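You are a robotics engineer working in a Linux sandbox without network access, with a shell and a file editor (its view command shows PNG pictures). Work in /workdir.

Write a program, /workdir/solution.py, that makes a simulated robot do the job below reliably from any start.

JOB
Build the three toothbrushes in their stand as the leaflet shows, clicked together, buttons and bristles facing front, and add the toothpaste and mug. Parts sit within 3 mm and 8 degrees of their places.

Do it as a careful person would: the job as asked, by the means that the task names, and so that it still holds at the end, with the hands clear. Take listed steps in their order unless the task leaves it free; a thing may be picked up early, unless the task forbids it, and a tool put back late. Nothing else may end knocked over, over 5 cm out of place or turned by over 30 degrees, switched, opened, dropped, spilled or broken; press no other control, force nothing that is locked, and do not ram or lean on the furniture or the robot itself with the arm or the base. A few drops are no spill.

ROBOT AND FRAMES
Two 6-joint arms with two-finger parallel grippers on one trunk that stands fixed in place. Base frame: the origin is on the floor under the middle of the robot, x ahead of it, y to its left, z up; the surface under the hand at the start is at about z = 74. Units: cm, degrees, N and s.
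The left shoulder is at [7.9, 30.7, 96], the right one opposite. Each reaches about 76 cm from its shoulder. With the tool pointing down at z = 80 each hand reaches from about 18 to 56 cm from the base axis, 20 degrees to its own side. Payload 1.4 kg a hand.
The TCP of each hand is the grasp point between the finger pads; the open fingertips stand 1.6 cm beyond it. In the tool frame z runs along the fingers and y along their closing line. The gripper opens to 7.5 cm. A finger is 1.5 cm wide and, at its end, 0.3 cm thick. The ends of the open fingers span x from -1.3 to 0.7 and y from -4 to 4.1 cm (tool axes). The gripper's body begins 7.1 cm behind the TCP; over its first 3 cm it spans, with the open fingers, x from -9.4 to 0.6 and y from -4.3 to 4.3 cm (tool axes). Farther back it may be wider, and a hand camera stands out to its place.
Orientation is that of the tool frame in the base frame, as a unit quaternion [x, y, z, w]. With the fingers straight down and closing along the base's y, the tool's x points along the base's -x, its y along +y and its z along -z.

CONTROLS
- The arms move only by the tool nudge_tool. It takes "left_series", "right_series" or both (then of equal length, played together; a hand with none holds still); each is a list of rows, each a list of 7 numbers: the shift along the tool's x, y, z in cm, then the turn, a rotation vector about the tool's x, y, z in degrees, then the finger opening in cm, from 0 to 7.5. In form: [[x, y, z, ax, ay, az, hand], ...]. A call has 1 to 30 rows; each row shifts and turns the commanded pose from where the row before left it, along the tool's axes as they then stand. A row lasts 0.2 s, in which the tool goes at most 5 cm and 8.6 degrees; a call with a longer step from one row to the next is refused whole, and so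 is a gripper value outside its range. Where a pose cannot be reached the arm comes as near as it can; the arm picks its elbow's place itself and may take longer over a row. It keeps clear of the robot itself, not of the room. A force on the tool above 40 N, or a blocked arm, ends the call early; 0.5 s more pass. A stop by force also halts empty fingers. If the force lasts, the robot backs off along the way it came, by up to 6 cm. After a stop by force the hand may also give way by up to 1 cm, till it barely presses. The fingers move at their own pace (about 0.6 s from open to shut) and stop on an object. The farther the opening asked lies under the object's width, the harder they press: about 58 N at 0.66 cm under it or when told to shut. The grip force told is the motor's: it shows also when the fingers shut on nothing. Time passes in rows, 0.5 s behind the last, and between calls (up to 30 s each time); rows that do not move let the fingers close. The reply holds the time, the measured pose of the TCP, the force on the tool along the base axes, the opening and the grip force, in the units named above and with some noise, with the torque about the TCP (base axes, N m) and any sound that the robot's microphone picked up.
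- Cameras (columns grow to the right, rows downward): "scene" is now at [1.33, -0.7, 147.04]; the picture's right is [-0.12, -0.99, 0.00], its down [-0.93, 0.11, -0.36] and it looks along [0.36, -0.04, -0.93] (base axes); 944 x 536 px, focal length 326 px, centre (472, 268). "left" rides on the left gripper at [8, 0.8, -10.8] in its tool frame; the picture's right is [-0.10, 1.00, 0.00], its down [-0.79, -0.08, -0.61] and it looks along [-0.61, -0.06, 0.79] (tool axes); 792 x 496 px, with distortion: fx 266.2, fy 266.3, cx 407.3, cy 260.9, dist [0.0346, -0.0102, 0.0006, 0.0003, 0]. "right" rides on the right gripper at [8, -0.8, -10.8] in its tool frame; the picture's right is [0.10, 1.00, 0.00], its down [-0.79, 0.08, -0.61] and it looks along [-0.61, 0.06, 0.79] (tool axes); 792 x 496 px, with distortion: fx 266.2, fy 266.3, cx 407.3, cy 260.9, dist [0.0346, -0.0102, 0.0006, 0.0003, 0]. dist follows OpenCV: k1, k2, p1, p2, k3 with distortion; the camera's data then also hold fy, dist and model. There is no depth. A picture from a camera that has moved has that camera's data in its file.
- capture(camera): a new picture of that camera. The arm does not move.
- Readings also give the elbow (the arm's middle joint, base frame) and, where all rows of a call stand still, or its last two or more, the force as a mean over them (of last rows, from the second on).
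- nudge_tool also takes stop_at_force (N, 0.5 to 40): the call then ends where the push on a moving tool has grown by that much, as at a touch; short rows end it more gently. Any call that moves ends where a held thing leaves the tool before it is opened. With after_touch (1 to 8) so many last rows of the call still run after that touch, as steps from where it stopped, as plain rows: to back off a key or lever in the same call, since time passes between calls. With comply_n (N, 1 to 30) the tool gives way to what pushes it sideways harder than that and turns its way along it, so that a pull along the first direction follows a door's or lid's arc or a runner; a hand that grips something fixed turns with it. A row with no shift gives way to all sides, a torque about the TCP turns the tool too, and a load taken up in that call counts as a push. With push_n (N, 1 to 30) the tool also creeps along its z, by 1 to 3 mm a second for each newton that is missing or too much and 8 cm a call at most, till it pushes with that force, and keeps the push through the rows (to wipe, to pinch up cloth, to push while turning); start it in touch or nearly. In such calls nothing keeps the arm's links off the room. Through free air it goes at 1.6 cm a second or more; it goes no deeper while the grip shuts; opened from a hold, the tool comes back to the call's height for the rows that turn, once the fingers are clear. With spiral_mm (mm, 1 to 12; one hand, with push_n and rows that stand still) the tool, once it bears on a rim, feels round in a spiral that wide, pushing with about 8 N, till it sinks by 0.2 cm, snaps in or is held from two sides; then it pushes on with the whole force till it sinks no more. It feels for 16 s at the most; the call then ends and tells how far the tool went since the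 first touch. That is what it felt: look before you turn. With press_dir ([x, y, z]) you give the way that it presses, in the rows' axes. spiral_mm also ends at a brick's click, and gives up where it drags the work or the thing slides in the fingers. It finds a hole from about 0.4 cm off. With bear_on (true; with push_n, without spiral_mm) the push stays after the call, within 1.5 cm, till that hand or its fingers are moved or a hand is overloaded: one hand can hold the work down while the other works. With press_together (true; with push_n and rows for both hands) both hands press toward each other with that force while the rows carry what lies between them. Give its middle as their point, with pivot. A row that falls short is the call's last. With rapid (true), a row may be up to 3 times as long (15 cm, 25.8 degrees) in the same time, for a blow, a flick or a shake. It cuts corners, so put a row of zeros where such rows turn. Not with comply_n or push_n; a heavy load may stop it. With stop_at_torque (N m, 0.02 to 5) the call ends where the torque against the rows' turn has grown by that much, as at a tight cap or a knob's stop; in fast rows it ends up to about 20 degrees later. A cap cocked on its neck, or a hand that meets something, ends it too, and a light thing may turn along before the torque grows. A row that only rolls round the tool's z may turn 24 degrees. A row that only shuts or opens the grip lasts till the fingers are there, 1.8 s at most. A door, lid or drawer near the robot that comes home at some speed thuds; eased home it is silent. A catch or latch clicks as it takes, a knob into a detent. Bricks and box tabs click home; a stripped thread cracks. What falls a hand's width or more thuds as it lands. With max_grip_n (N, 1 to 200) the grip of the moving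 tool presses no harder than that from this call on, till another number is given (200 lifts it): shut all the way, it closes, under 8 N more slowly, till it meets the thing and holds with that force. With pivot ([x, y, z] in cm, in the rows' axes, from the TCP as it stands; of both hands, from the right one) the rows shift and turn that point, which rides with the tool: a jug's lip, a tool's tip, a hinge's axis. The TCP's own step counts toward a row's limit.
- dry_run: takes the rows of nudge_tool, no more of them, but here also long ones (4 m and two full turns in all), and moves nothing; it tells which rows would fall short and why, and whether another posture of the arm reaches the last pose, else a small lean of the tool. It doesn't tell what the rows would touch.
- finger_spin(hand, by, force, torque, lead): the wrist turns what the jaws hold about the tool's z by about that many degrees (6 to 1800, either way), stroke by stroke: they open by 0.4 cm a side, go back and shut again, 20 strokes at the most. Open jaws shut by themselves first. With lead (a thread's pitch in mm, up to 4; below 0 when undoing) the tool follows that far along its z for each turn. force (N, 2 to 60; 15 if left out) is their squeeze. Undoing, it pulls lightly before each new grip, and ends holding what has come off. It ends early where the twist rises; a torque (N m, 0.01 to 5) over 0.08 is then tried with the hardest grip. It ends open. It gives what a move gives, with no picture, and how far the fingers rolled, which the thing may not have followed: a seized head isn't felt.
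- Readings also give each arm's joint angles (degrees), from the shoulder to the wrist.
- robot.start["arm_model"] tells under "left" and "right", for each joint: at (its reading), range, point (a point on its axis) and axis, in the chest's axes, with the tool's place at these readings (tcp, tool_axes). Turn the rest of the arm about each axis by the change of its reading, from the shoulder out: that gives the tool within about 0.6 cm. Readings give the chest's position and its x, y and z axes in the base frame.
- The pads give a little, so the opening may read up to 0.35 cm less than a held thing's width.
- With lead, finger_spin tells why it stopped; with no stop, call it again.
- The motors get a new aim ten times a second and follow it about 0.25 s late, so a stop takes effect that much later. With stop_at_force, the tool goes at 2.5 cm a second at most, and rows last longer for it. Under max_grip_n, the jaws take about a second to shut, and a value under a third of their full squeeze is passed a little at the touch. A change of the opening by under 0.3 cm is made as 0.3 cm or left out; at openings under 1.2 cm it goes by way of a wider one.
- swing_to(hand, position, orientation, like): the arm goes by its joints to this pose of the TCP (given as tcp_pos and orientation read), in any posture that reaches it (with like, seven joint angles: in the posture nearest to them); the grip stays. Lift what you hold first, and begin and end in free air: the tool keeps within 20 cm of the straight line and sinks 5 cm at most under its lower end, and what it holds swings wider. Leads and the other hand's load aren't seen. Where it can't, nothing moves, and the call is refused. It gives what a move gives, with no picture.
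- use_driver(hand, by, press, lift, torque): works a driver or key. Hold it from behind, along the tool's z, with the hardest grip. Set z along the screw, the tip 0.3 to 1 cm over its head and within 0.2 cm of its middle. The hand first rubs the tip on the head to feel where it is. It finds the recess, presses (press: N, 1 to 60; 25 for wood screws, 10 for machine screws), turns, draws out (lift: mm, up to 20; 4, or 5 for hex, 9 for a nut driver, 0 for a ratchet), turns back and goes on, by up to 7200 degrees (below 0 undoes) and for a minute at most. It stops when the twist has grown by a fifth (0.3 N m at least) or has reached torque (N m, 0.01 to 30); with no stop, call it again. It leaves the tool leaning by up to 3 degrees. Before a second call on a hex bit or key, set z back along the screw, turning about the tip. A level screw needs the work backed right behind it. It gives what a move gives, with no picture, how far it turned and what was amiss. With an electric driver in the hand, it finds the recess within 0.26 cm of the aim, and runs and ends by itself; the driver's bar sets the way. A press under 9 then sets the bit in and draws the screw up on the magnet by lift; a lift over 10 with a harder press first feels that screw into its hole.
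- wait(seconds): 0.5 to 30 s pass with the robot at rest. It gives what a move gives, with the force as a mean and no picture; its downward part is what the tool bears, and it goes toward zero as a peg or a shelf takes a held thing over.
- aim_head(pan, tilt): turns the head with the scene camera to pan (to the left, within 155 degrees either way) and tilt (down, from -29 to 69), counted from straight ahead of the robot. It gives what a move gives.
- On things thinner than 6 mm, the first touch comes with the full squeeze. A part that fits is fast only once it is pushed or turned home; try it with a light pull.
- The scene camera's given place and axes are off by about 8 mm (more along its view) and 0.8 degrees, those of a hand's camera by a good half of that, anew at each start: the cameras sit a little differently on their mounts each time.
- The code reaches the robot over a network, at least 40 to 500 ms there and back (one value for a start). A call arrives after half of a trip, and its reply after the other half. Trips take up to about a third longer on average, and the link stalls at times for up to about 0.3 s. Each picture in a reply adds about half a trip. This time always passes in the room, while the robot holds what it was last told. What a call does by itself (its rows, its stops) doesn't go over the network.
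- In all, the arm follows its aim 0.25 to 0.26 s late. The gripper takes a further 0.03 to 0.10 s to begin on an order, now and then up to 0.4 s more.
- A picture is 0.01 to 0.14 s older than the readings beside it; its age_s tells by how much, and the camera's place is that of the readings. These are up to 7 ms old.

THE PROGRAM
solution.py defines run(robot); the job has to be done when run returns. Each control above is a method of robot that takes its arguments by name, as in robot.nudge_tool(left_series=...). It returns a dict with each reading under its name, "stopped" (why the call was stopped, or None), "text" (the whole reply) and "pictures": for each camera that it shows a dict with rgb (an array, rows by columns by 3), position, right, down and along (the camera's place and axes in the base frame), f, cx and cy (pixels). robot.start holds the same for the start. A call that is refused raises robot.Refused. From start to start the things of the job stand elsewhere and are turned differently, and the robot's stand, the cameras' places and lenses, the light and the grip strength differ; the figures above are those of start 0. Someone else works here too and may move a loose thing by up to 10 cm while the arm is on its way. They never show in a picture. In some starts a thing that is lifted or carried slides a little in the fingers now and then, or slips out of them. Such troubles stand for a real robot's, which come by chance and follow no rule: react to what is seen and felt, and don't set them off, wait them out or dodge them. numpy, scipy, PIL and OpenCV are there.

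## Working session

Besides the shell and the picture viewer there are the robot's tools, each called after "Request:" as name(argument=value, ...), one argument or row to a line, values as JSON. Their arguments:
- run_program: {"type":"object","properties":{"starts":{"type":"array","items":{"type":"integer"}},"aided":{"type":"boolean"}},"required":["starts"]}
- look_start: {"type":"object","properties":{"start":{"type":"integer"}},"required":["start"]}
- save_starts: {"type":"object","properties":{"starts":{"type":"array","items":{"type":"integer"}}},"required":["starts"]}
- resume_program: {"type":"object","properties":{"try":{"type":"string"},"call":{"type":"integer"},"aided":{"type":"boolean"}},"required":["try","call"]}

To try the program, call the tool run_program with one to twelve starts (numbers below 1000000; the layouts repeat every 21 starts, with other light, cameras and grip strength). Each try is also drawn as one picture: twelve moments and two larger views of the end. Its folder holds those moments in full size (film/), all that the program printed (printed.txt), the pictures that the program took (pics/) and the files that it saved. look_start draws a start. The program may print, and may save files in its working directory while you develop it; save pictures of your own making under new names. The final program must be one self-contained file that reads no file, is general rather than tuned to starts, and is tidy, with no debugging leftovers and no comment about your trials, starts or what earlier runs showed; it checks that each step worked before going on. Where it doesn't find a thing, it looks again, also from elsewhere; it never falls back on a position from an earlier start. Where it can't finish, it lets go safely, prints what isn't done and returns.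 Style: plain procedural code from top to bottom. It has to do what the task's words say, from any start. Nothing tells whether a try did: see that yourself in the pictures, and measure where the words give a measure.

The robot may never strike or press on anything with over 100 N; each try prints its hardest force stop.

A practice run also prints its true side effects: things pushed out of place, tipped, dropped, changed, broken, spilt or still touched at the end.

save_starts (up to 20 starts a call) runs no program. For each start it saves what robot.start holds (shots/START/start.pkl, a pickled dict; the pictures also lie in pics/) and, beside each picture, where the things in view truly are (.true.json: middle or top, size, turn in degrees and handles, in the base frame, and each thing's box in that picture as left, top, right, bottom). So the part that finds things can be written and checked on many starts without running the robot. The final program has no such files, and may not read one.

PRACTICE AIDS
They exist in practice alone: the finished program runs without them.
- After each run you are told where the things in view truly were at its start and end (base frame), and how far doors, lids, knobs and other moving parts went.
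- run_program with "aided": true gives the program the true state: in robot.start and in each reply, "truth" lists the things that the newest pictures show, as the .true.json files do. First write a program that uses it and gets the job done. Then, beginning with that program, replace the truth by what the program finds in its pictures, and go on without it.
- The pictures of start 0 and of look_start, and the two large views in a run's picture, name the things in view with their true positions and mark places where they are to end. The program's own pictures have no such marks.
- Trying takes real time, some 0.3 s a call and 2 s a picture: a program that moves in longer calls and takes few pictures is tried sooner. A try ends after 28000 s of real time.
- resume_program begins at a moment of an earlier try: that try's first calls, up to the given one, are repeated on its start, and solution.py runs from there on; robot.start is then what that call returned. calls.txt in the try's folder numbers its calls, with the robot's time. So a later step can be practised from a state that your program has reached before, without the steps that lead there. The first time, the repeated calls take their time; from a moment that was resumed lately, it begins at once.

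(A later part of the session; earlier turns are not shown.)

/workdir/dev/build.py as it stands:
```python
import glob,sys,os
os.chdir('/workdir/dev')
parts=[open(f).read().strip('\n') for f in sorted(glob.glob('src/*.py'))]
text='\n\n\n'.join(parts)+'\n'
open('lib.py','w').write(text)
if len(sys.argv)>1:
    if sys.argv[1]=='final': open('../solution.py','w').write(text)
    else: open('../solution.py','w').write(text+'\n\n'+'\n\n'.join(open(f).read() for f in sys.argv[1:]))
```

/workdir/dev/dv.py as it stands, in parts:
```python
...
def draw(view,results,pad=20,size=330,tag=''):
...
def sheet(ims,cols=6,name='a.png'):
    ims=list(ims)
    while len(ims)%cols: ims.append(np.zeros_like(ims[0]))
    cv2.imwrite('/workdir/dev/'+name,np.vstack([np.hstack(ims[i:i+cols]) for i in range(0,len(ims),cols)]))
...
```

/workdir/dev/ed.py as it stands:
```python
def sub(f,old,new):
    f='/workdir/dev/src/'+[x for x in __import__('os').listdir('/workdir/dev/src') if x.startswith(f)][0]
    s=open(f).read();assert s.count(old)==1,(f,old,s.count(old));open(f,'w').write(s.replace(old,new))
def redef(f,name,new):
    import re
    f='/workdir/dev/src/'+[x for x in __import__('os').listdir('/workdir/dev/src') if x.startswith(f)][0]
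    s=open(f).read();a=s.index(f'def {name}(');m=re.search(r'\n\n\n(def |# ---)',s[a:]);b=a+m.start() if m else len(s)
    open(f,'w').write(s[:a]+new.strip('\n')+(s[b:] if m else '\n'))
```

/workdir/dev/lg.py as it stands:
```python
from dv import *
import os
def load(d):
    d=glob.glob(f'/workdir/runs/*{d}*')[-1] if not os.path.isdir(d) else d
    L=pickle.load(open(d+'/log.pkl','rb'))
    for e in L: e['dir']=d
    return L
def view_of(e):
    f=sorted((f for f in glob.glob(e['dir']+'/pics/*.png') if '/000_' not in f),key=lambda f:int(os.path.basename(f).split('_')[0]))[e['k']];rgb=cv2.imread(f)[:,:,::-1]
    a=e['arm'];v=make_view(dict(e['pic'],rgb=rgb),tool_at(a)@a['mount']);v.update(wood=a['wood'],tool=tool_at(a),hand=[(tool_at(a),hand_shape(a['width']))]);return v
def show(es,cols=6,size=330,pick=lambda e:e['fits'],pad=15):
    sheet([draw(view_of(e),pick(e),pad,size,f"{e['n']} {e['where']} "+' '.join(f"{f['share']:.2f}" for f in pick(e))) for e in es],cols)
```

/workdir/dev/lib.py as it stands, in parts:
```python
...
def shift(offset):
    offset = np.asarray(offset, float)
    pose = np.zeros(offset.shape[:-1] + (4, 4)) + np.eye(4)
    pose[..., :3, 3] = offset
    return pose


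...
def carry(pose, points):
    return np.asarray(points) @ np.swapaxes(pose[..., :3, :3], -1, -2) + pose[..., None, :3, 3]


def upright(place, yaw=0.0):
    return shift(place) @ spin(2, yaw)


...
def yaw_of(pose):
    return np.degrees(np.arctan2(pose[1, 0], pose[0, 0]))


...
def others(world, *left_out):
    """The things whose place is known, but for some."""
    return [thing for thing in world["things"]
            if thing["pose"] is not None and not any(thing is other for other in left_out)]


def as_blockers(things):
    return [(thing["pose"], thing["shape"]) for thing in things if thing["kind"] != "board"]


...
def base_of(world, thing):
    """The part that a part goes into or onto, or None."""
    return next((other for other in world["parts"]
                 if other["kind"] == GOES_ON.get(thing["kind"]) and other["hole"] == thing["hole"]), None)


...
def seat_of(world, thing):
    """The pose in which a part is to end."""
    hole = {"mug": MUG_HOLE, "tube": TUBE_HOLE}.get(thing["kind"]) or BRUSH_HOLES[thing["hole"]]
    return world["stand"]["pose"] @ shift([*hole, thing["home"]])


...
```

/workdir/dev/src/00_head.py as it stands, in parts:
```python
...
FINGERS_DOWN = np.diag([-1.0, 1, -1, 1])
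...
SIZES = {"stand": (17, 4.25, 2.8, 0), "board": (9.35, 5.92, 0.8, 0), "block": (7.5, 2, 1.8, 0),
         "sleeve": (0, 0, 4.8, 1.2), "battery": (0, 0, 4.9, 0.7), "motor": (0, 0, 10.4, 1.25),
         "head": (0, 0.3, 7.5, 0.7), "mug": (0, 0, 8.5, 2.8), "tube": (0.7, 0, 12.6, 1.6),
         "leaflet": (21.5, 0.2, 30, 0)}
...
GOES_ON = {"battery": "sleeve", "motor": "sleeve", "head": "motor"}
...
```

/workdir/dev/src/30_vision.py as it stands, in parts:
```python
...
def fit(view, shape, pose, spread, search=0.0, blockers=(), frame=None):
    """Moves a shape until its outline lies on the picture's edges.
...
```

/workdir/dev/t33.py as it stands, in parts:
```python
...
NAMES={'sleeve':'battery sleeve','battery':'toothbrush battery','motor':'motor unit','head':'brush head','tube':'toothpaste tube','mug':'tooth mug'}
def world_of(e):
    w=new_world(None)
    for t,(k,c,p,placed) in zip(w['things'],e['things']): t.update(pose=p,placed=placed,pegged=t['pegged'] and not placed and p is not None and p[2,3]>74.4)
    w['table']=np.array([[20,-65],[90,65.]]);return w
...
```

```bash
cd /workdir/runs; grep -E "^==|TEXT|GONE|RELOC|FAILED|SEARCH|PRESS|real|None" 022_start53/notes.txt | cut -c1-230; echo; grep -E "^==|TEXT|GONE|RELOC|FAILED|SEARCH|PRESS|real|None" 022_start55/notes.txt | cut -c1-230
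```

```text
== sleeve.t left turn 0 pitch 30 cost 2.1  call 35
== sleeve.p left turn 30 pitch 20 cost 2.0  call 53
== sleeve.o left turn 0 pitch 30 cost 1.9  call 72
== battery.t right turn 45 pitch 20 cost 0.0  call 92
== battery.o left turn 0 pitch 44 cost 1.6  call 112
== battery.p left turn 15 pitch 54 cost 3.1  call 136
== motor.t right turn 0 pitch 30 cost 3.9  call 155
  TAKE FAILED width 4.25
== motor.t right turn 165 pitch 20 cost 5.7 relay [ 50. -48.] call 163
== motor.t right turn -120 pitch 20 cost 0.3  call 182
   # 203 TEXT ['heard: snap'] None
  PRESS True calls 3 foot [-0.08  0.05  4.93]
== motor.o right turn 75 pitch 20 cost 5.4 relay [32.  0.] call 207
   # 216 TEXT ['stopped in row 5 (right hand): the held thing left the tool; the commanded pose is now the measured one'] stopped in row 5 (right hand): the held thing left the tool; the commanded pose is now the measured one
  LOAD GONE 217 0.0
  SEARCH ['motor.o']
  RELOCATE 224 motor.o True [ 40.74 -26.98  75.25] tilt 90 |true [-2.94  0.02  0.75] z74.6 t91 y102
== motor.p right turn 0 pitch 30 cost 2.2  call 224
   # 257 TEXT ['heard: snap'] None
  PRESS True calls 3 foot [0.17 0.09 4.85]
== head.t right turn 90 pitch 20 cost 6.3 relay [ 44. -48.] call 262
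== head.t right turn -90 pitch 20 cost 0.7  call 278
   # 297 TEXT ['heard: snap'] None
  PRESS True calls 3 foot [-0.04  0.03 13.33]
== head.p right turn 90 pitch 20 cost 7.1 relay [ 44. -48.] call 301
== head.p right turn -90 pitch 30 cost 1.0  call 317
   # 335 TEXT ['heard: snap'] None
  PRESS True calls 3 foot [ 0.11 -0.04 13.36]
== mug.y left turn 0 pitch 20 cost 0.0  call 340
== tube.b left turn 180 pitch 20 cost 0.2  call 359
   # 368 TEXT ['heard: thud', 'stopped in row 19 (left hand): the held thing left the tool; the commanded pose is now the measured one'] stopped in row 19 (left hand): the held thing left the tool; the commanded pose is now the me
  LOAD GONE 369 0.0
   # 372 TEXT ['left hand out of reach, approached as far as the arm can: row 4 (row 4: joint 4 at its end (1 is at the shoulder); short by 0.6 cm and 0.0 degrees)'] None
  SEARCH ['tube.b']
  RELOCATE 376 tube.b True [36.83  6.42 75.6 ] tilt 90 |true [ 0.46  0.28 -0.3 ] z72.5 t95 y-5
real 822 cpu 77

== sleeve.t left turn 0 pitch 30 cost 2.0  call 35
== sleeve.p left turn 0 pitch 30 cost 2.0  call 54
== sleeve.o left turn 60 pitch 20 cost 2.3  call 76
== battery.t right turn 150 pitch 30 cost 0.9  call 97
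== battery.p left turn 0 pitch 20 cost 0.0  call 118
== battery.o left turn 0 pitch 10 cost 0.3  call 142
== motor.t right turn -180 pitch 37 cost 1.9  call 162
   # 185 TEXT ['heard: snap'] None
  PRESS True calls 3 foot [-0.11 -0.17  4.61]
== motor.p right turn 165 pitch 30 cost 0.9  call 189
   # 208 TEXT ['heard: snap'] None
  PRESS True calls 3 foot [-0.07  0.07  4.72]
== motor.o right turn -180 pitch 20 cost 0.4  call 212
   # 229 TEXT ['heard: snap'] None
  PRESS True calls 3 foot [ 0.07 -0.07  4.9 ]
== head.t right turn 90 pitch 20 cost 8.8 relay [ 32. -30.] call 234
== head.t left turn 90 pitch 50 cost 3.5  call 249
  PRESS False calls 2 foot [ 0.09  0.19 13.49]
  PRESS False calls 2 foot [ 0.08  0.07 13.44]
== head.t left turn 90 pitch 50 cost 6.2  call 310
  PRESS False calls 2 foot [ 0.29  0.17 13.46]
  PRESS False calls 2 foot [ 0.17  0.04 13.51]
== head.p left turn 90 pitch 44 cost 2.1  call 368
   # 389 TEXT ['heard: snap'] None
  PRESS True calls 3 foot [-0.01 -0.1  13.33]
== head.t left turn 90 pitch 20 cost 8.4 relay [56. 48.] call 393
== head.t left turn 90 pitch 20 cost 8.4 relay [56. 48.] call 408
== head.t left turn 90 pitch 20 cost 8.4 relay [56. 48.] call 423
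== head.o left turn 90 pitch 54 cost 3.8  call 438
   # 460 TEXT ['heard: snap'] None
  PRESS True calls 3 foot [-0.05  0.09 13.5 ]
== mug.y left turn 0 pitch 20 cost 0.0  call 465
== tube.b left turn 180 pitch 30 cost 0.5  call 484
real 1119 cpu 59
```

```bash
cd /workdir/runs; sed -n '/== motor.t right turn 0/,/== motor.t right turn -120/p' 022_start53/notes.txt | cut -c1-200; sed -n '/== motor.o/,/== head.t/p' 022_start53/notes.txt | cut -c1-200;  sed -n '/== tube/,$p' 022_start53/notes.txt | cut -c1-200 | head -12; echo; sed -n '/== head.t left turn 90 pitch 50 cost 3.5/,/== head.p/p' 022_start55/notes.txt | cut -c1-200
```

```text
== motor.t right turn 0 pitch 30 cost 3.9  call 155
  board 0.67 [-0.  0. -0.]
  see 158 True 0.87 [ 0.24 -0.17  0.07 -0.05] |true [-0.13  0.22 -0.04] z74.8 t0 y-1
  see 160 False 0.63 [-0.  0.  0. -0.] |true [-0.13  0.22 -0.04] z74.8 t0 y-1
  TAKE FAILED width 4.25
  END placed False
== motor.t right turn 165 pitch 20 cost 5.7 relay [ 50. -48.] call 163
  board 1.00 [-0.  0. -0.]
  see 166 True 0.92 [-0.06  0.09  0.15  0.11] |true [-0.22  0.13 -0.2 ] z74.8 t0 y-1
  see 168 True 0.79 [ 0.   -0.08 -0.09  0.23] |true [-0.15  0.12 -0.11] z74.8 t0 y-1
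  see 170 True 0.83 [0.04 0.01 0.02 0.22] |true [-0.16  0.16 -0.13] z74.8 t0 y-2
  load 173 w 2.31 0.89 0.89 foot [ 0.03  0.02 -0.03] rot [-0.04 -0.21  0.35] |true [-0.14  0.1  -0.17] z76.6 t1 y-2
  load 177 w 2.31 0.99 0.99 foot [-0.01 -0.06  0.04] rot [-0.49  0.15  0.09] |true [-0.38  0.06 -0.27] z75.5 t1 y-1
  SINK 179 short [ 0.19 -0.09  0.52]
  END placed False
== motor.t right turn -120 pitch 20 cost 0.3  call 182
== motor.o right turn 75 pitch 20 cost 5.4 relay [32.  0.] call 207
  board 0.99 [ 0.13 -0.18 -0.18]
  see 209 True 0.94 [0.06 0.16 0.06 0.24] |true [-0.12 -0.07 -0.03] z74.8 t0 y-1
  see 211 True 0.90 [-0.04 -0.1   0.02  0.25] |true [-0.04 -0.12 -0.05] z74.8 t0 y-1
  load 214 w 2.29 0.98 0.98 foot [-0.03 -0.05 -0.04] rot [-0.63  0.06  0.32] |true [-0.14 -0.1  -0.04] z76.7 t1 y-2
   # 216 TEXT ['stopped in row 5 (right hand): the held thing left the tool; the commanded pose is now the measured one'] stopped in row 5 (right hand): the held thing left the tool; the commanded pos
  LOAD GONE 217 0.0
  END placed False
  SEARCH ['motor.o']
  RELOCATE 224 motor.o True [ 40.74 -26.98  75.25] tilt 90 |true [-2.94  0.02  0.75] z74.6 t91 y102
== motor.p right turn 0 pitch 30 cost 2.2  call 224
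  board 0.98 [ 0. -0. -0.]
  see 226 True 0.92 [ 0.12  0.01  0.07 -0.18] |true [-0.14 -0.   -0.04] z74.8 t0 y-1
  see 228 True 0.83 [ 0.04 -0.03 -0.03 -0.06] |true [-0.11  0.02 -0.  ] z74.8 t0 y-1
  see 230 True 0.84 [ 0.02 -0.03 -0.02  0.02] |true [-0.08  0.04  0.01] z74.8 t0 y-1
  load 233 w 2.2 0.58 0.84 foot [-0.35  0.04 -1.25] rot [ 0.46  3.95 -0.36] |true [-0.07  0.11 -0.36] z75.1 t1 y6
  load 237 w 2.19 0.75 0.74 foot [-0.01  0.01 -0.03] rot [ 0.31  0.01 -0.03] |true [ 0.01 -0.33 -0.33] z81.3 t5 y5
  seat 0.95 0.00 stand [-0.12  0.21  0.02] base [0. 0.] foot [-0.34 -0.19  2.14]
  load 239 w 2.19 0.62 0.82 foot [-0.57 -0.02  1.42] rot [-1.81  5.11 -0.19] |true [ 0.1   0.01 -1.68] z80.1 t5 y5
  seat 0.96 0.00 stand [-0.05  0.01  0.  ] base [0. 0.] foot [-0.63 -0.04  2.32]
  SINK 241 1.5 aim [-0.01 -0.02 -0.3 ] from [-0.08 -0.3   1.89] end [ 0.8  -0.18  1.59] 
  SINK 243 1.5 aim [ 0.16 -0.01 -0.3 ] from [ 0.44 -0.02  1.41] end [ 0.49 -0.12  0.93] 
  SINK 245 1.5 aim [-0.18 -0.02 -0.3 ] from [0.25 0.01 1.1 ] end [ 0.28 -0.14  0.96] 
  SINK 247 1.5 aim [-0.01  0.12 -0.3 ] from [0.13 0.07 1.14] end [ 0.32 -0.09  0.95] 
  SINK 249 1.5 aim [-0.   -0.16 -0.3 ] from [ 0.13 -0.04  1.16] end [ 0.37 -0.12  0.98] 
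  load 251 w 2.14 0.66 0.61 foot [-0.08 -0.03 -0.07] rot [-0.85  0.29 -0.54] |true [ 0.09  0.05 -1.58] z79.9 t4 y1
  seat 0.90 0.00 stand [ 0.03 -0.05 -0.01] base [0. 0.] foot [ 0.02 -0.14  2.01]
  load 253 w 2.14 0.55 0.81 foot [-0.35  0.05 -1.59] rot [2.2  3.72 0.37] |true [-0.02 -0.05 -0.03] z79.6 t3 y1
  seat 0.94 0.87 stand [-0.09  0.06 -0.01] base [0.08 0.02] foot [-0.18 -0.27  0.08]
  SINK 255 1.5 aim [-0.03 -0.07 -0.3 ] from [-0.47  0.08  0.59] end [ 0.02  0.01 -0.6 ] 
   # 257 TEXT ['heard: snap'] None
  PRESS True calls 3 foot [0.17 0.09 4.85]
  END placed True
== head.t right turn 90 pitch 20 cost 6.3 relay [ 44. -48.] call 262
== tube.b left turn 180 pitch 20 cost 0.2  call 359
  see 361 True 0.85 [-0.01 -0.12  0.   -0.23] |true [ 0.29 -0.1  -0.  ] z74.0 t0 y-1
  see 363 True 0.92 [-0.02 -0.04 -0.   -1.51] |true [ 0.26 -0.14  0.  ] z74.0 t0 y1
  load 366 w 1.31 0.88 0.89 foot [ 0.04  0.1  -0.04] rot [ 0.63 -0.17  1.11] |true [ 0.35 -0.07  0.12] z75.9 t1 y-0
   # 368 TEXT ['heard: thud', 'stopped in row 19 (left hand): the held thing left the tool; the commanded pose is now the measured one'] stopped in row 19 (left hand): the held thing left the tool; th
  LOAD GONE 369 0.0
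   # 372 TEXT ['left hand out of reach, approached as far as the arm can: row 4 (row 4: joint 4 at its end (1 is at the shoulder); short by 0.6 cm and 0.0 degrees)'] None
  END placed False
  SEARCH ['tube.b']
  RELOCATE 376 tube.b True [36.83  6.42 75.6 ] tilt 90 |true [ 0.46  0.28 -0.3 ] z72.5 t95 y-5
real 822 cpu 77
FINAL sleeve.t True |true [-0.12 -0.01  0.  ] z74.8 t0

== head.t left turn 90 pitch 50 cost 3.5  call 249
  see 253 True 0.78 [-0.24  0.54  0.2  -0.73] |true [-0.46  0.62 -0.25] z74.0 t0 y0
  see 255 True 0.89 [ 0.06 -0.38  0.21 -0.32] |true [-0.19  0.33 -0.47] z74.0 t0 y1
  see 257 True 0.88 [ 0.06 -0.13  0.03  0.24] |true [-0.07  0.24 -0.5 ] z74.0 t0 y1
  see 259 True 0.87 [-0.05  0.02 -0.02  0.03] |true [-0.13  0.24 -0.48] z74.0 t0 y0
  load 262 w 1.06 0.93 0.95 foot [ 0.    0.   -0.04] rot [-0.7  -0.    0.01] |true [-0.19  0.25 -0.44] z75.7 t1 y0
  load 265 w 1.06 1.00 1.00 foot [ 0.   -0.01  0.01] rot [ 0.79 -0.02 -0.  ] |true [ 0.12  0.04 -0.26] z90.7 t0 y0
  seat 1.00 0.58 stand [-0.12 -0.19  0.09] base [0. 0.] foot [-0.15 -0.19  1.7 ]
  load 267 w 1.06 1.00 1.00 foot [0. 0. 0.] rot [ 0.3  -0.01  0.  ] |true [ 0.01 -0.33 -0.21] z90.0 t1 y-0
  seat 1.00 0.45 stand [ 0.01  0.06 -0.07] base [0. 0.] foot [-0.07  0.26  1.02]
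  SINK 269 1.5 aim [ 0.03 -0.01 -0.27] from [0.09 0.1  1.13] end [ 0.25 -0.05  0.07] 
  SINK 271 1.5 aim [ 0.2  -0.01 -0.27] from [ 0.11 -0.08  0.63] end [0.4  0.15 0.18] 
  SINK 273 1.5 aim [-0.14 -0.   -0.27] from [-0.33  0.11  0.87] end [-0.06  0.14  0.08] 
  SINK 275 1.5 aim [ 0.03  0.13 -0.27] from [0.12 0.28 1.08] end [0.27 0.06 0.1 ] 
  SINK 277 1.5 aim [ 0.02 -0.15 -0.27] from [ 0.04 -0.18  0.67] end [ 0.27 -0.04  0.14] 
  load 279 w 1.06 0.98 0.98 foot [0. 0. 0.] rot [-0.2  -0.03 -0.  ] |true [ 0.01 -0.12 -0.19] z90.9 t1 y0
  seat 1.00 0.77 stand [-0.19 -0.13 -0.04] base [ 0.2  -0.24] foot [0.04 0.04 1.88]
  load 281 w 1.06 1.00 1.00 foot [ 0.   -0.01 -0.01] rot [-0.22 -0.06  0.  ] |true [-0.13 -0.23 -0.26] z89.9 t0 y-0
  seat 1.00 0.57 stand [-0.01  0.03  0.03] base [0. 0.] foot [-0.2   0.4   0.83]
  SINK 283 1.5 aim [ 0.12  0.08 -0.3 ] from [0.15 0.08 0.74] end [0.25 0.28 0.07] 
  SINK 285 1.5 aim [ 0.45  0.09 -0.3 ] from [0.48 0.12 0.81] end [ 0.08 -0.25 -1.38] 
  PRESS False calls 2 foot [ 0.09  0.19 13.49]
  load 289 w 1.06 0.96 0.98 foot [-0.    0.01  0.01] rot [ 0.28 -0.01  0.  ] |true [-0.12 -0.22 -0.27] z91.0 t1 y0
  seat 0.96 0.43 stand [-0.14 -0.1  -0.13] base [0. 0.] foot [-0.11  0.29  2.05]
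  load 291 w 1.06 1.00 1.00 foot [ 0.   -0.   -0.01] rot [-0.17 -0.06 -0.  ] |true [-0.34 -0.28 -0.24] z89.9 t0 y1
  seat 1.00 0.60 stand [0.23 0.14 0.14] base [0. 0.] foot [0.2  0.34 0.8 ]
  SINK 293 1.5 aim [ 0.06 -0.11 -0.35] from [ 0.04 -0.19  0.95] end [0.18 0.06 0.06] 
  SINK 295 1.5 aim [ 0.21  0.04 -0.35] from [0.21 0.09 0.91] end [ 0.47  0.19 -0.  ] 
  SINK 297 1.5 aim [-0.09 -0.26 -0.35] from [-0.04 -0.25  0.66] end [ 0.09 -0.06  0.02] 
  SINK 299 1.5 aim [ 0.56 -0.1  -0.35] from [ 0.62 -0.1   0.56] end [ 0.11 -0.49 -1.49] 
  PRESS False calls 2 foot [ 0.08  0.07 13.44]
  load 305 w 1.06 1.00 1.00 foot [0.   0.   0.01] rot [-0.24 -0.07 -0.  ] |true [-0.16 -0.54 -0.08] z76.1 t0 y0
  SINK 307 short [ 0.31 -0.04  0.39]
  END placed False
== head.t left turn 90 pitch 50 cost 6.2  call 310
  see 312 True 0.93 [0.1  0.18 0.06 2.64] |true [-0.3  -0.45 -0.11] z74.0 t0 y-3
  see 314 True 0.94 [-0.02 -0.13  0.02 -0.7 ] |true [-0.17 -0.47 -0.13] z74.0 t0 y-2
  see 316 True 0.90 [ 0.08 -0.09  0.04  1.38] |true [-0.08 -0.38 -0.16] z74.0 t0 y-3
  load 319 w 1.06 0.97 0.97 foot [ 0.01 -0.01  0.02] rot [-0.29 -0.09  0.  ] |true [-0.09 -0.47 -0.15] z75.9 t1 y-4
  load 323 w 1.06 0.98 0.97 foot [-0.   -0.01 -0.  ] rot [-0.13 -0.04 -0.  ] |true [ 0.15 -0.29 -0.15] z91.2 t0 y-4
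  seat 1.00 0.83 stand [-0.19 -0.04 -0.1 ] base [ 0.21 -0.21] foot [-0.29 -0.08  2.13]
  load 325 w 1.06 0.97 0.98 foot [0.   0.01 0.  ] rot [ 0.37 -0.03 -0.  ] |true [-0.29 -0.33 -0.3 ] z89.4 t0 y-4
  seat 1.00 0.65 stand [0.23 0.01 0.1 ] base [0.15 0.03] foot [0.52 0.06 0.36]
  SINK 327 1.5 aim [ 0.05  0.07 -0.28] from [ 0.18 -0.03  0.6 ] end [0.23 0.18 0.12] 
  SINK 329 1.5 aim [ 0.22  0.07 -0.28] from [0.36 0.04 0.98] end [0.53 0.2  0.19] 
  SINK 331 1.5 aim [-0.12  0.07 -0.28] from [-0.1   0.1   0.85] end [0.04 0.18 0.21] 
  SINK 333 1.5 aim [ 0.05  0.21 -0.28] from [0.02 0.36 1.1 ] end [0.15 0.26 0.15] 
  SINK 335 1.5 aim [ 0.05 -0.07 -0.28] from [ 0.11 -0.16  0.6 ] end [ 0.04 -0.02  0.16] 
  load 337 w 1.06 0.98 0.97 foot [ 0.   -0.01  0.  ] rot [-0.29 -0.05 -0.  ] |true [-0.05 -0.37 -0.27] z90.5 t0 y-4
  seat 1.00 0.55 stand [ 0.05 -0.01  0.06] base [0. 0.] foot [-0.05  0.16  1.53]
  load 339 w 1.06 0.97 0.98 foot [-0.  0. -0.] rot [ 0.25 -0.04  0.  ] |true [-0.01 -0.29 -0.36] z89.8 t0 y-4
  seat 1.00 0.70 stand [-0.02  0.08 -0.02] base [ 0.1  -0.19] foot [0.12 0.   0.8 ]
  SINK 341 1.5 aim [ 0.14  0.07 -0.27] from [0.17 0.04 0.89] end [0.38 0.07 0.15] 
  SINK 343 1.5 aim [ 0.47  0.07 -0.27] from [0.48 0.2  0.84] end [ 0.16 -0.47 -1.48] 
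  PRESS False calls 2 foot [ 0.29  0.17 13.46]
  load 347 w 1.06 0.98 0.98 foot [-0.    0.    0.01] rot [-0.34 -0.03 -0.  ] |true [-0.08 -0.22 -0.22] z90.7 t0 y-4
  seat 1.00 0.58 stand [-0.19 -0.12 -0.07] base [0. 0.] foot [0.39 0.38 1.77]
  load 349 w 1.06 0.98 0.98 foot [ 0.   -0.   -0.01] rot [ 0.24 -0.05  0.  ] |true [-0.13 -0.27 -0.21] z90.0 t0 y-4
  seat 1.00 0.48 stand [0.14 0.04 0.09] base [0. 0.] foot [0.13 0.14 0.96]
  SINK 351 1.5 aim [ 0.01 -0.06 -0.34] from [-0.02 -0.05  0.67] end [0.12 0.17 0.08] 
  SINK 353 1.5 aim [ 0.16  0.09 -0.34] from [0.22 0.22 1.17] end [0.37 0.39 0.16] 
  SINK 355 1.5 aim [-0.14 -0.21 -0.34] from [-0.24 -0.22  0.44] end [ 0.02 -0.14  0.07] 
  SINK 357 1.5 aim [ 0.51 -0.06 -0.34] from [0.5  0.01 0.68] end [ 0.16 -0.43 -1.27] 
  PRESS False calls 2 foot [ 0.17  0.04 13.51]
  load 363 w 1.06 0.97 0.98 foot [0. 0. 0.] rot [-0.13 -0.06 -0.  ] |true [-0.01 -0.6  -0.13] z76.1 t0 y-5
  SINK 365 short [ 0.22 -0.23  0.34]
  END placed False
== head.p left turn 90 pitch 44 cost 2.1  call 368
```

View /workdir/runs/022_start53/film.png

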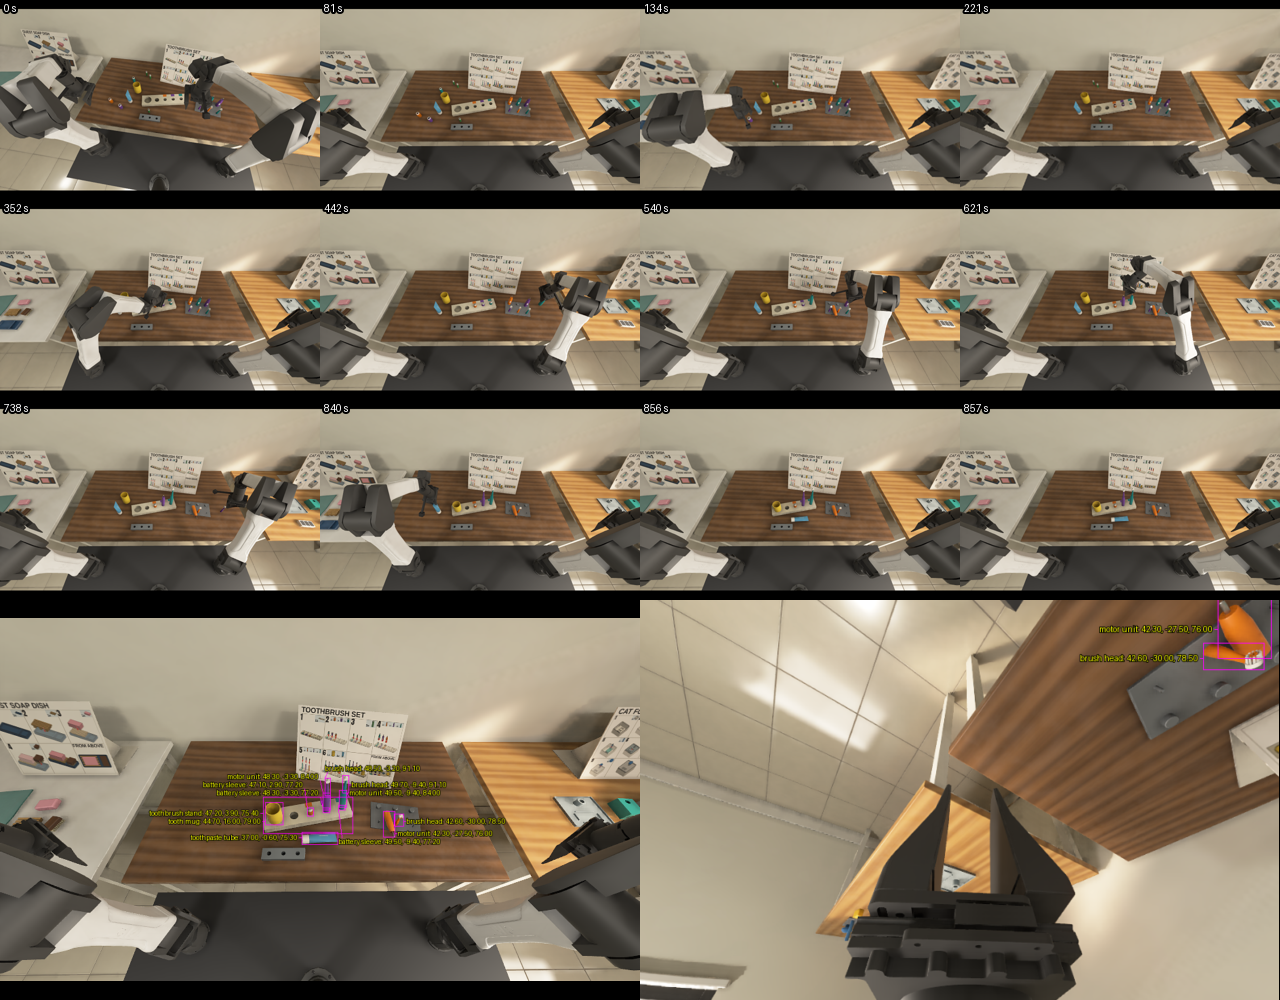

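```bash
cd /workdir/dev; cat > t44.py <<'EOF'
from lg import *
L=load('022_start55');ims=[]
for e in L:
    if e['n'] in (265,267,279,289,325,349):
        v=view_of(e);ims.append(draw(v,[f for f in e['fits'] if f['by']=='see_seat'][-1:],40,470,str(e['n'])))
L=load('022_start53')
for e in L:
    if e['n'] in (160,233,237,239,251,253):
        v=view_of(e);ims.append(draw(v,[max([f for f in e['fits'] if f['by']!='see_seat'],key=lambda f:f['share'])],50,470,str(e['n'])))
sheet(ims,4)
EOF
python3 t44.py
```

```text
(no output)
```

View /workdir/dev/a.png

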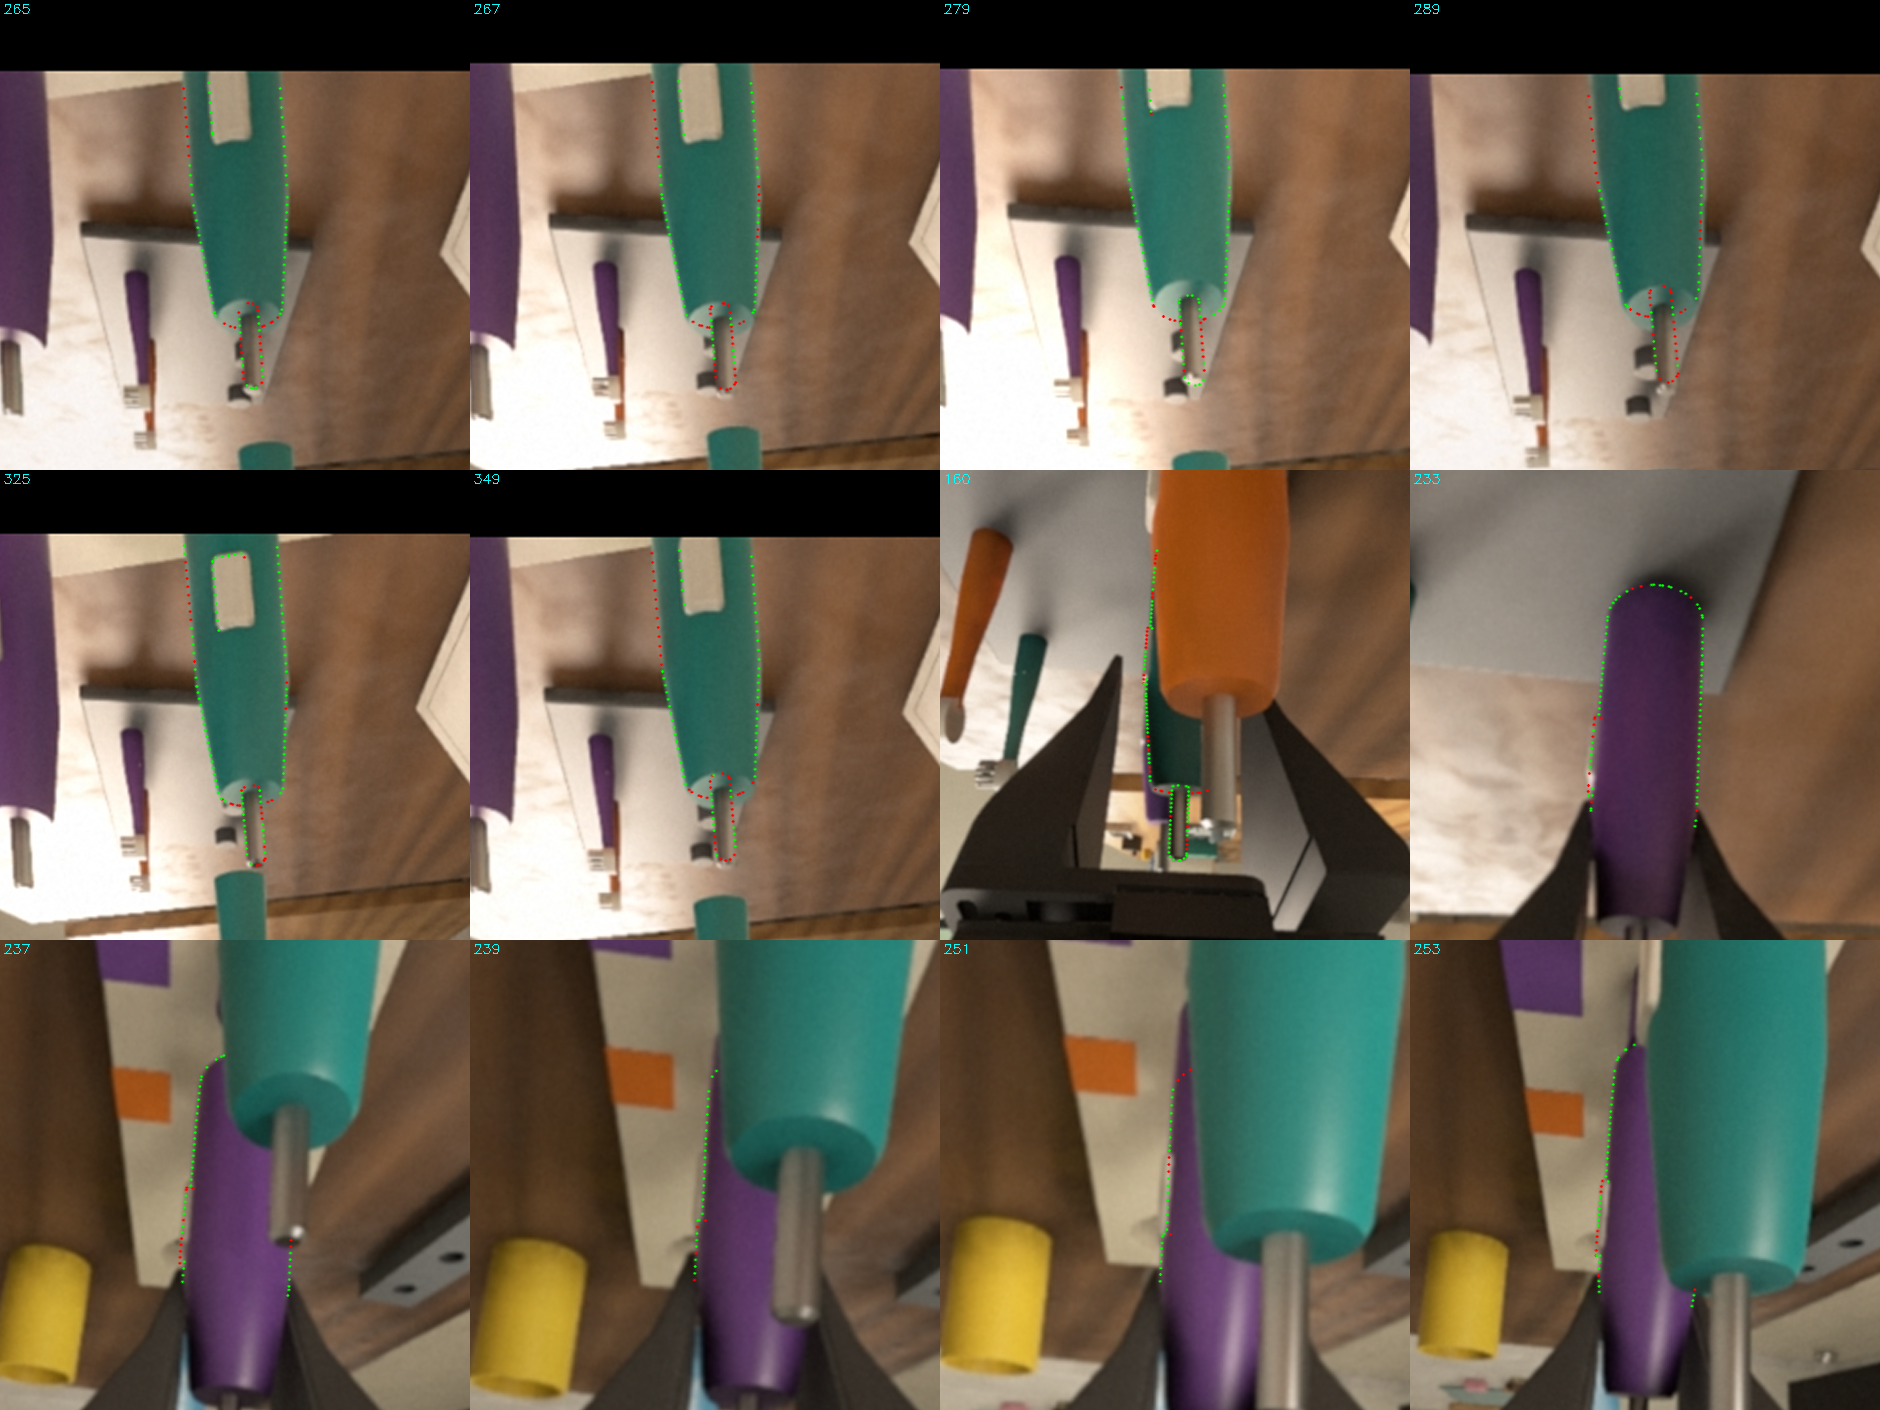

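```bash
cd /workdir/dev; cp -r src src_022; cat > t45.py <<'EOF'
from t33 import *
def cases(kind):
    for d in sorted(glob.glob('/workdir/runs/0*')):
        if int(os.path.basename(d)[:3]) in RUNS and os.path.exists(d+'/log.pkl'):
            n=0;last=None
            for e in load(d):
                if e['where']=='line_up' and e['load'][0]==kind and e['truth']:
                    n=n+1 if last==e['load'][1] else 1;last=e['load'][1]
                    if n<=6: yield e
RUNS=[int(x) for x in sys.argv[2:]] or [22]
E=[]
for e in cases(sys.argv[1]):
    w=world_of(e);kind,col,held=e['load'];v=view_of(e)
    c=[t for t in w['parts'] if (t['kind'],t['colour'])==(kind,col) and not t['placed']]
    t=min(c,key=lambda t:norm(seat_of(w,t)[:2,3]-v['tool'][:2,3]))
    arm=dict(e['arm'],load=(t,held));S=see_seat(w,arm,v)
    T=e['truth'];mid=carry(v['tool']@held,[[0,-0.2*(kind=='head'),SIZES[kind][2]/2]])[0]
    a=[x for x in T if x['name']==NAMES[kind] and norm(x['centre']-mid)<2];b=[x for x in T if x['name']==NAMES[GOES_ON[kind]] and norm(x['centre'][:2]-mid[:2])<2.5]
    if not a or not b: continue
    F=upright([0,0,0],yaw_of(v['tool']@FINGERS_DOWN))[:3,:3].T;p=np.degrees(np.arcsin(-v['tool'][2,0]))
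    if S is None: print(e['dir'][-7:],e['n'],'None');continue
    d=(np.r_[a[0]['centre'][:2],a[0]['foot_top_z'][0]]-np.r_[b[0]['centre'][:2],74])-(np.r_[mid[:2],(v['tool']@held)[2,3]]-np.r_[S[:2,3],S[2,3]-t['home']])
    E.append([p,*(F@d)])
    if abs(F@d).max()>0.27: print(e['dir'][-7:],e['n'],round(p),F@d)
E=np.array(E)
for n,m in(('low',E[:,0]<40),('high',E[:,0]>=40)): print(n,m.sum(),'mean',E[m,1:].mean(0),'rms',np.sqrt((E[m,1:]**2).mean(0)))
EOF
python3 t45.py head | tail -32; python3 - <<'EOF'
from ed import *
redef('80','see_seat','''
def see_seat(world, arm, view):
    """Where the held part's seat is as a hand's picture shows it, by the stand and the part below; or None."""
    thing, held = arm["load"]
    stand, base, seat = world["stand"], base_of(world, thing), seat_of(world, thing)
    blockers = [*view["hand"], (view["tool"] @ held, thing["shape"])]
    frame, spread = shift(carry(seat, [[0, 0, thing["rim"] - thing["home"]]])[0]), np.array([0.3, 0.3, 0.2, 0.3, 0.3, 0.4])
    seen = fit(view, stand["shape"], stand["pose"], spread, 1.0, [*blockers, *as_blockers(others(world, thing, stand))], frame)
    error = np.eye(4)
    if seen["share"] > 0.55:
        error, spread = seen["pose"] @ inv(stand["pose"]), narrowed(spread, seen)
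    if base is not None:
        pose = error @ seat_of(world, base)
        below = fit(view, base["shape"], pose, np.hypot(spread, [0.1, 0.1, 0.03, 0.3, 0.3, 1.5]), 0.3 + 2 * spread[:2].max(),
                    [*blockers, *as_blockers(others(world, thing, base))], error @ frame)
        if below["share"] > 0.45:
            return shift(((below["pose"] @ inv(pose) - np.eye(4)) @ error @ frame)[:3, 3]) @ error @ seat
    return error @ seat if seen["share"] > 0.55 else None
''')
open('src/30_vision.py','a').write('''

def narrowed(spread, seen):
    """What is left of a spread after a fit."""
    return np.sqrt(np.diag(inv(seen["firm"] + np.diag(spread ** -2))))
''')
EOF
python3 build.py; echo NEW; python3 t45.py head
```

```text
start55 279 50 [ 0.5   0.01 -0.18]
start55 289 50 [ 0.34 -0.34 -0.24]
start55 379 44 [ 0.33 -0.03 -0.16]
start56 249 50 [ 0.34 -0.05 -0.04]
start56 251 50 [ 0.35 -0.06 -0.08]
start65 302 61 [ 0.36 -0.08 -0.14]
low 4 mean [ 0.04 -0.03 -0.02] rms [0.05 0.05 0.05]
high 22 mean [ 0.19 -0.05 -0.09] rms [0.24 0.1  0.13]
NEW
start55 265 49 [ 0.33 -0.12 -0.14]
start55 267 50 [ 0.21  0.01 -0.35]
start55 279 50 [ 0.47 -0.01 -0.17]
start55 289 50 [ 0.36 -0.36 -0.25]
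start56 249 50 [ 0.32 -0.05 -0.03]
start56 251 50 [ 0.32 -0.06 -0.06]
start65 302 61 [ 0.35 -0.07 -0.14]
low 4 mean [ 0.02 -0.03 -0.  ] rms [0.03 0.05 0.05]
high 22 mean [ 0.16 -0.03 -0.08] rms [0.23 0.09 0.15]
```

```bash
cd /workdir/dev; ls; wc -l src/*.py; cat build.py; cat ed.py
```

```text
__pycache__
a.png
b.png
ba.py
baf.py
build.py
cal.py
dry2.pkl
dump.py
dv.py
e1.py
e2.py
e3.py
e4.py
ed.py
ex.py
fits.pkl
hooks.py
k.py
kin.py
lg.py
lib.py
log.py
m.py
mont.py
mont0.png
mont18.png
mont9.png
o1.txt
o2.txt
p
p6
restore.py
shape.pkl
src
src_022
t1.py
t10.py
t11.py
t12.py
t13.py
t14.py
t15.py
t16.py
t17.py
t18.py
t19.py
t2.py
t20.py
t20b.py
t20c.py
t21.py
t22.py
t23.py
t24.py
t25.py
t26.py
t27.py
t28.py
t29.py
t3.py
t30.py
t31.py
t32.py
t33.py
t34.py
t35.py
t36.py
t37.py
t38.py
t39.py
t4.py
t40.py
t41.py
t42.py
t43.py
t44.py
t45.py
t5.py
t6.py
t7.py
t8.py
t9.py
v.py
x1.py
x10.pkl
x2.py
x3.py
x4.py
x5.py
x6.py
   65 src/00_head.py
  125 src/10_geometry.py
   86 src/20_shapes.py
  220 src/30_vision.py
  116 src/40_arm.py
  196 src/50_scene.py
   64 src/60_plan.py
  110 src/61_legs.py
  118 src/70_sight.py
   78 src/75_survey.py
  257 src/80_work.py
   38 src/90_run.py
 1473 total
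import glob,sys,os
os.chdir('/workdir/dev')
parts=[open(f).read().strip('\n') for f in sorted(glob.glob('src/*.py'))]
text='\n\n\n'.join(parts)+'\n'
open('lib.py','w').write(text)
if len(sys.argv)>1:
    if sys.argv[1]=='final': open('../solution.py','w').write(text)
    else: open('../solution.py','w').write(text+'\n\n'+'\n\n'.join(open(f).read() for f in sys.argv[1:]))
def sub(f,old,new):
    f='/workdir/dev/src/'+[x for x in __import__('os').listdir('/workdir/dev/src') if x.startswith(f)][0]
    s=open(f).read();assert s.count(old)==1,(f,old,s.count(old));open(f,'w').write(s.replace(old,new))
def redef(f,name,new):
    import re
    f='/workdir/dev/src/'+[x for x in __import__('os').listdir('/workdir/dev/src') if x.startswith(f)][0]
    s=open(f).read();a=s.index(f'def {name}(');m=re.search(r'\n\n\n(def |# ---)',s[a:]);b=a+m.start() if m else len(s)
    open(f,'w').write(s[:a]+new.strip('\n')+(s[b:] if m else '\n'))
```

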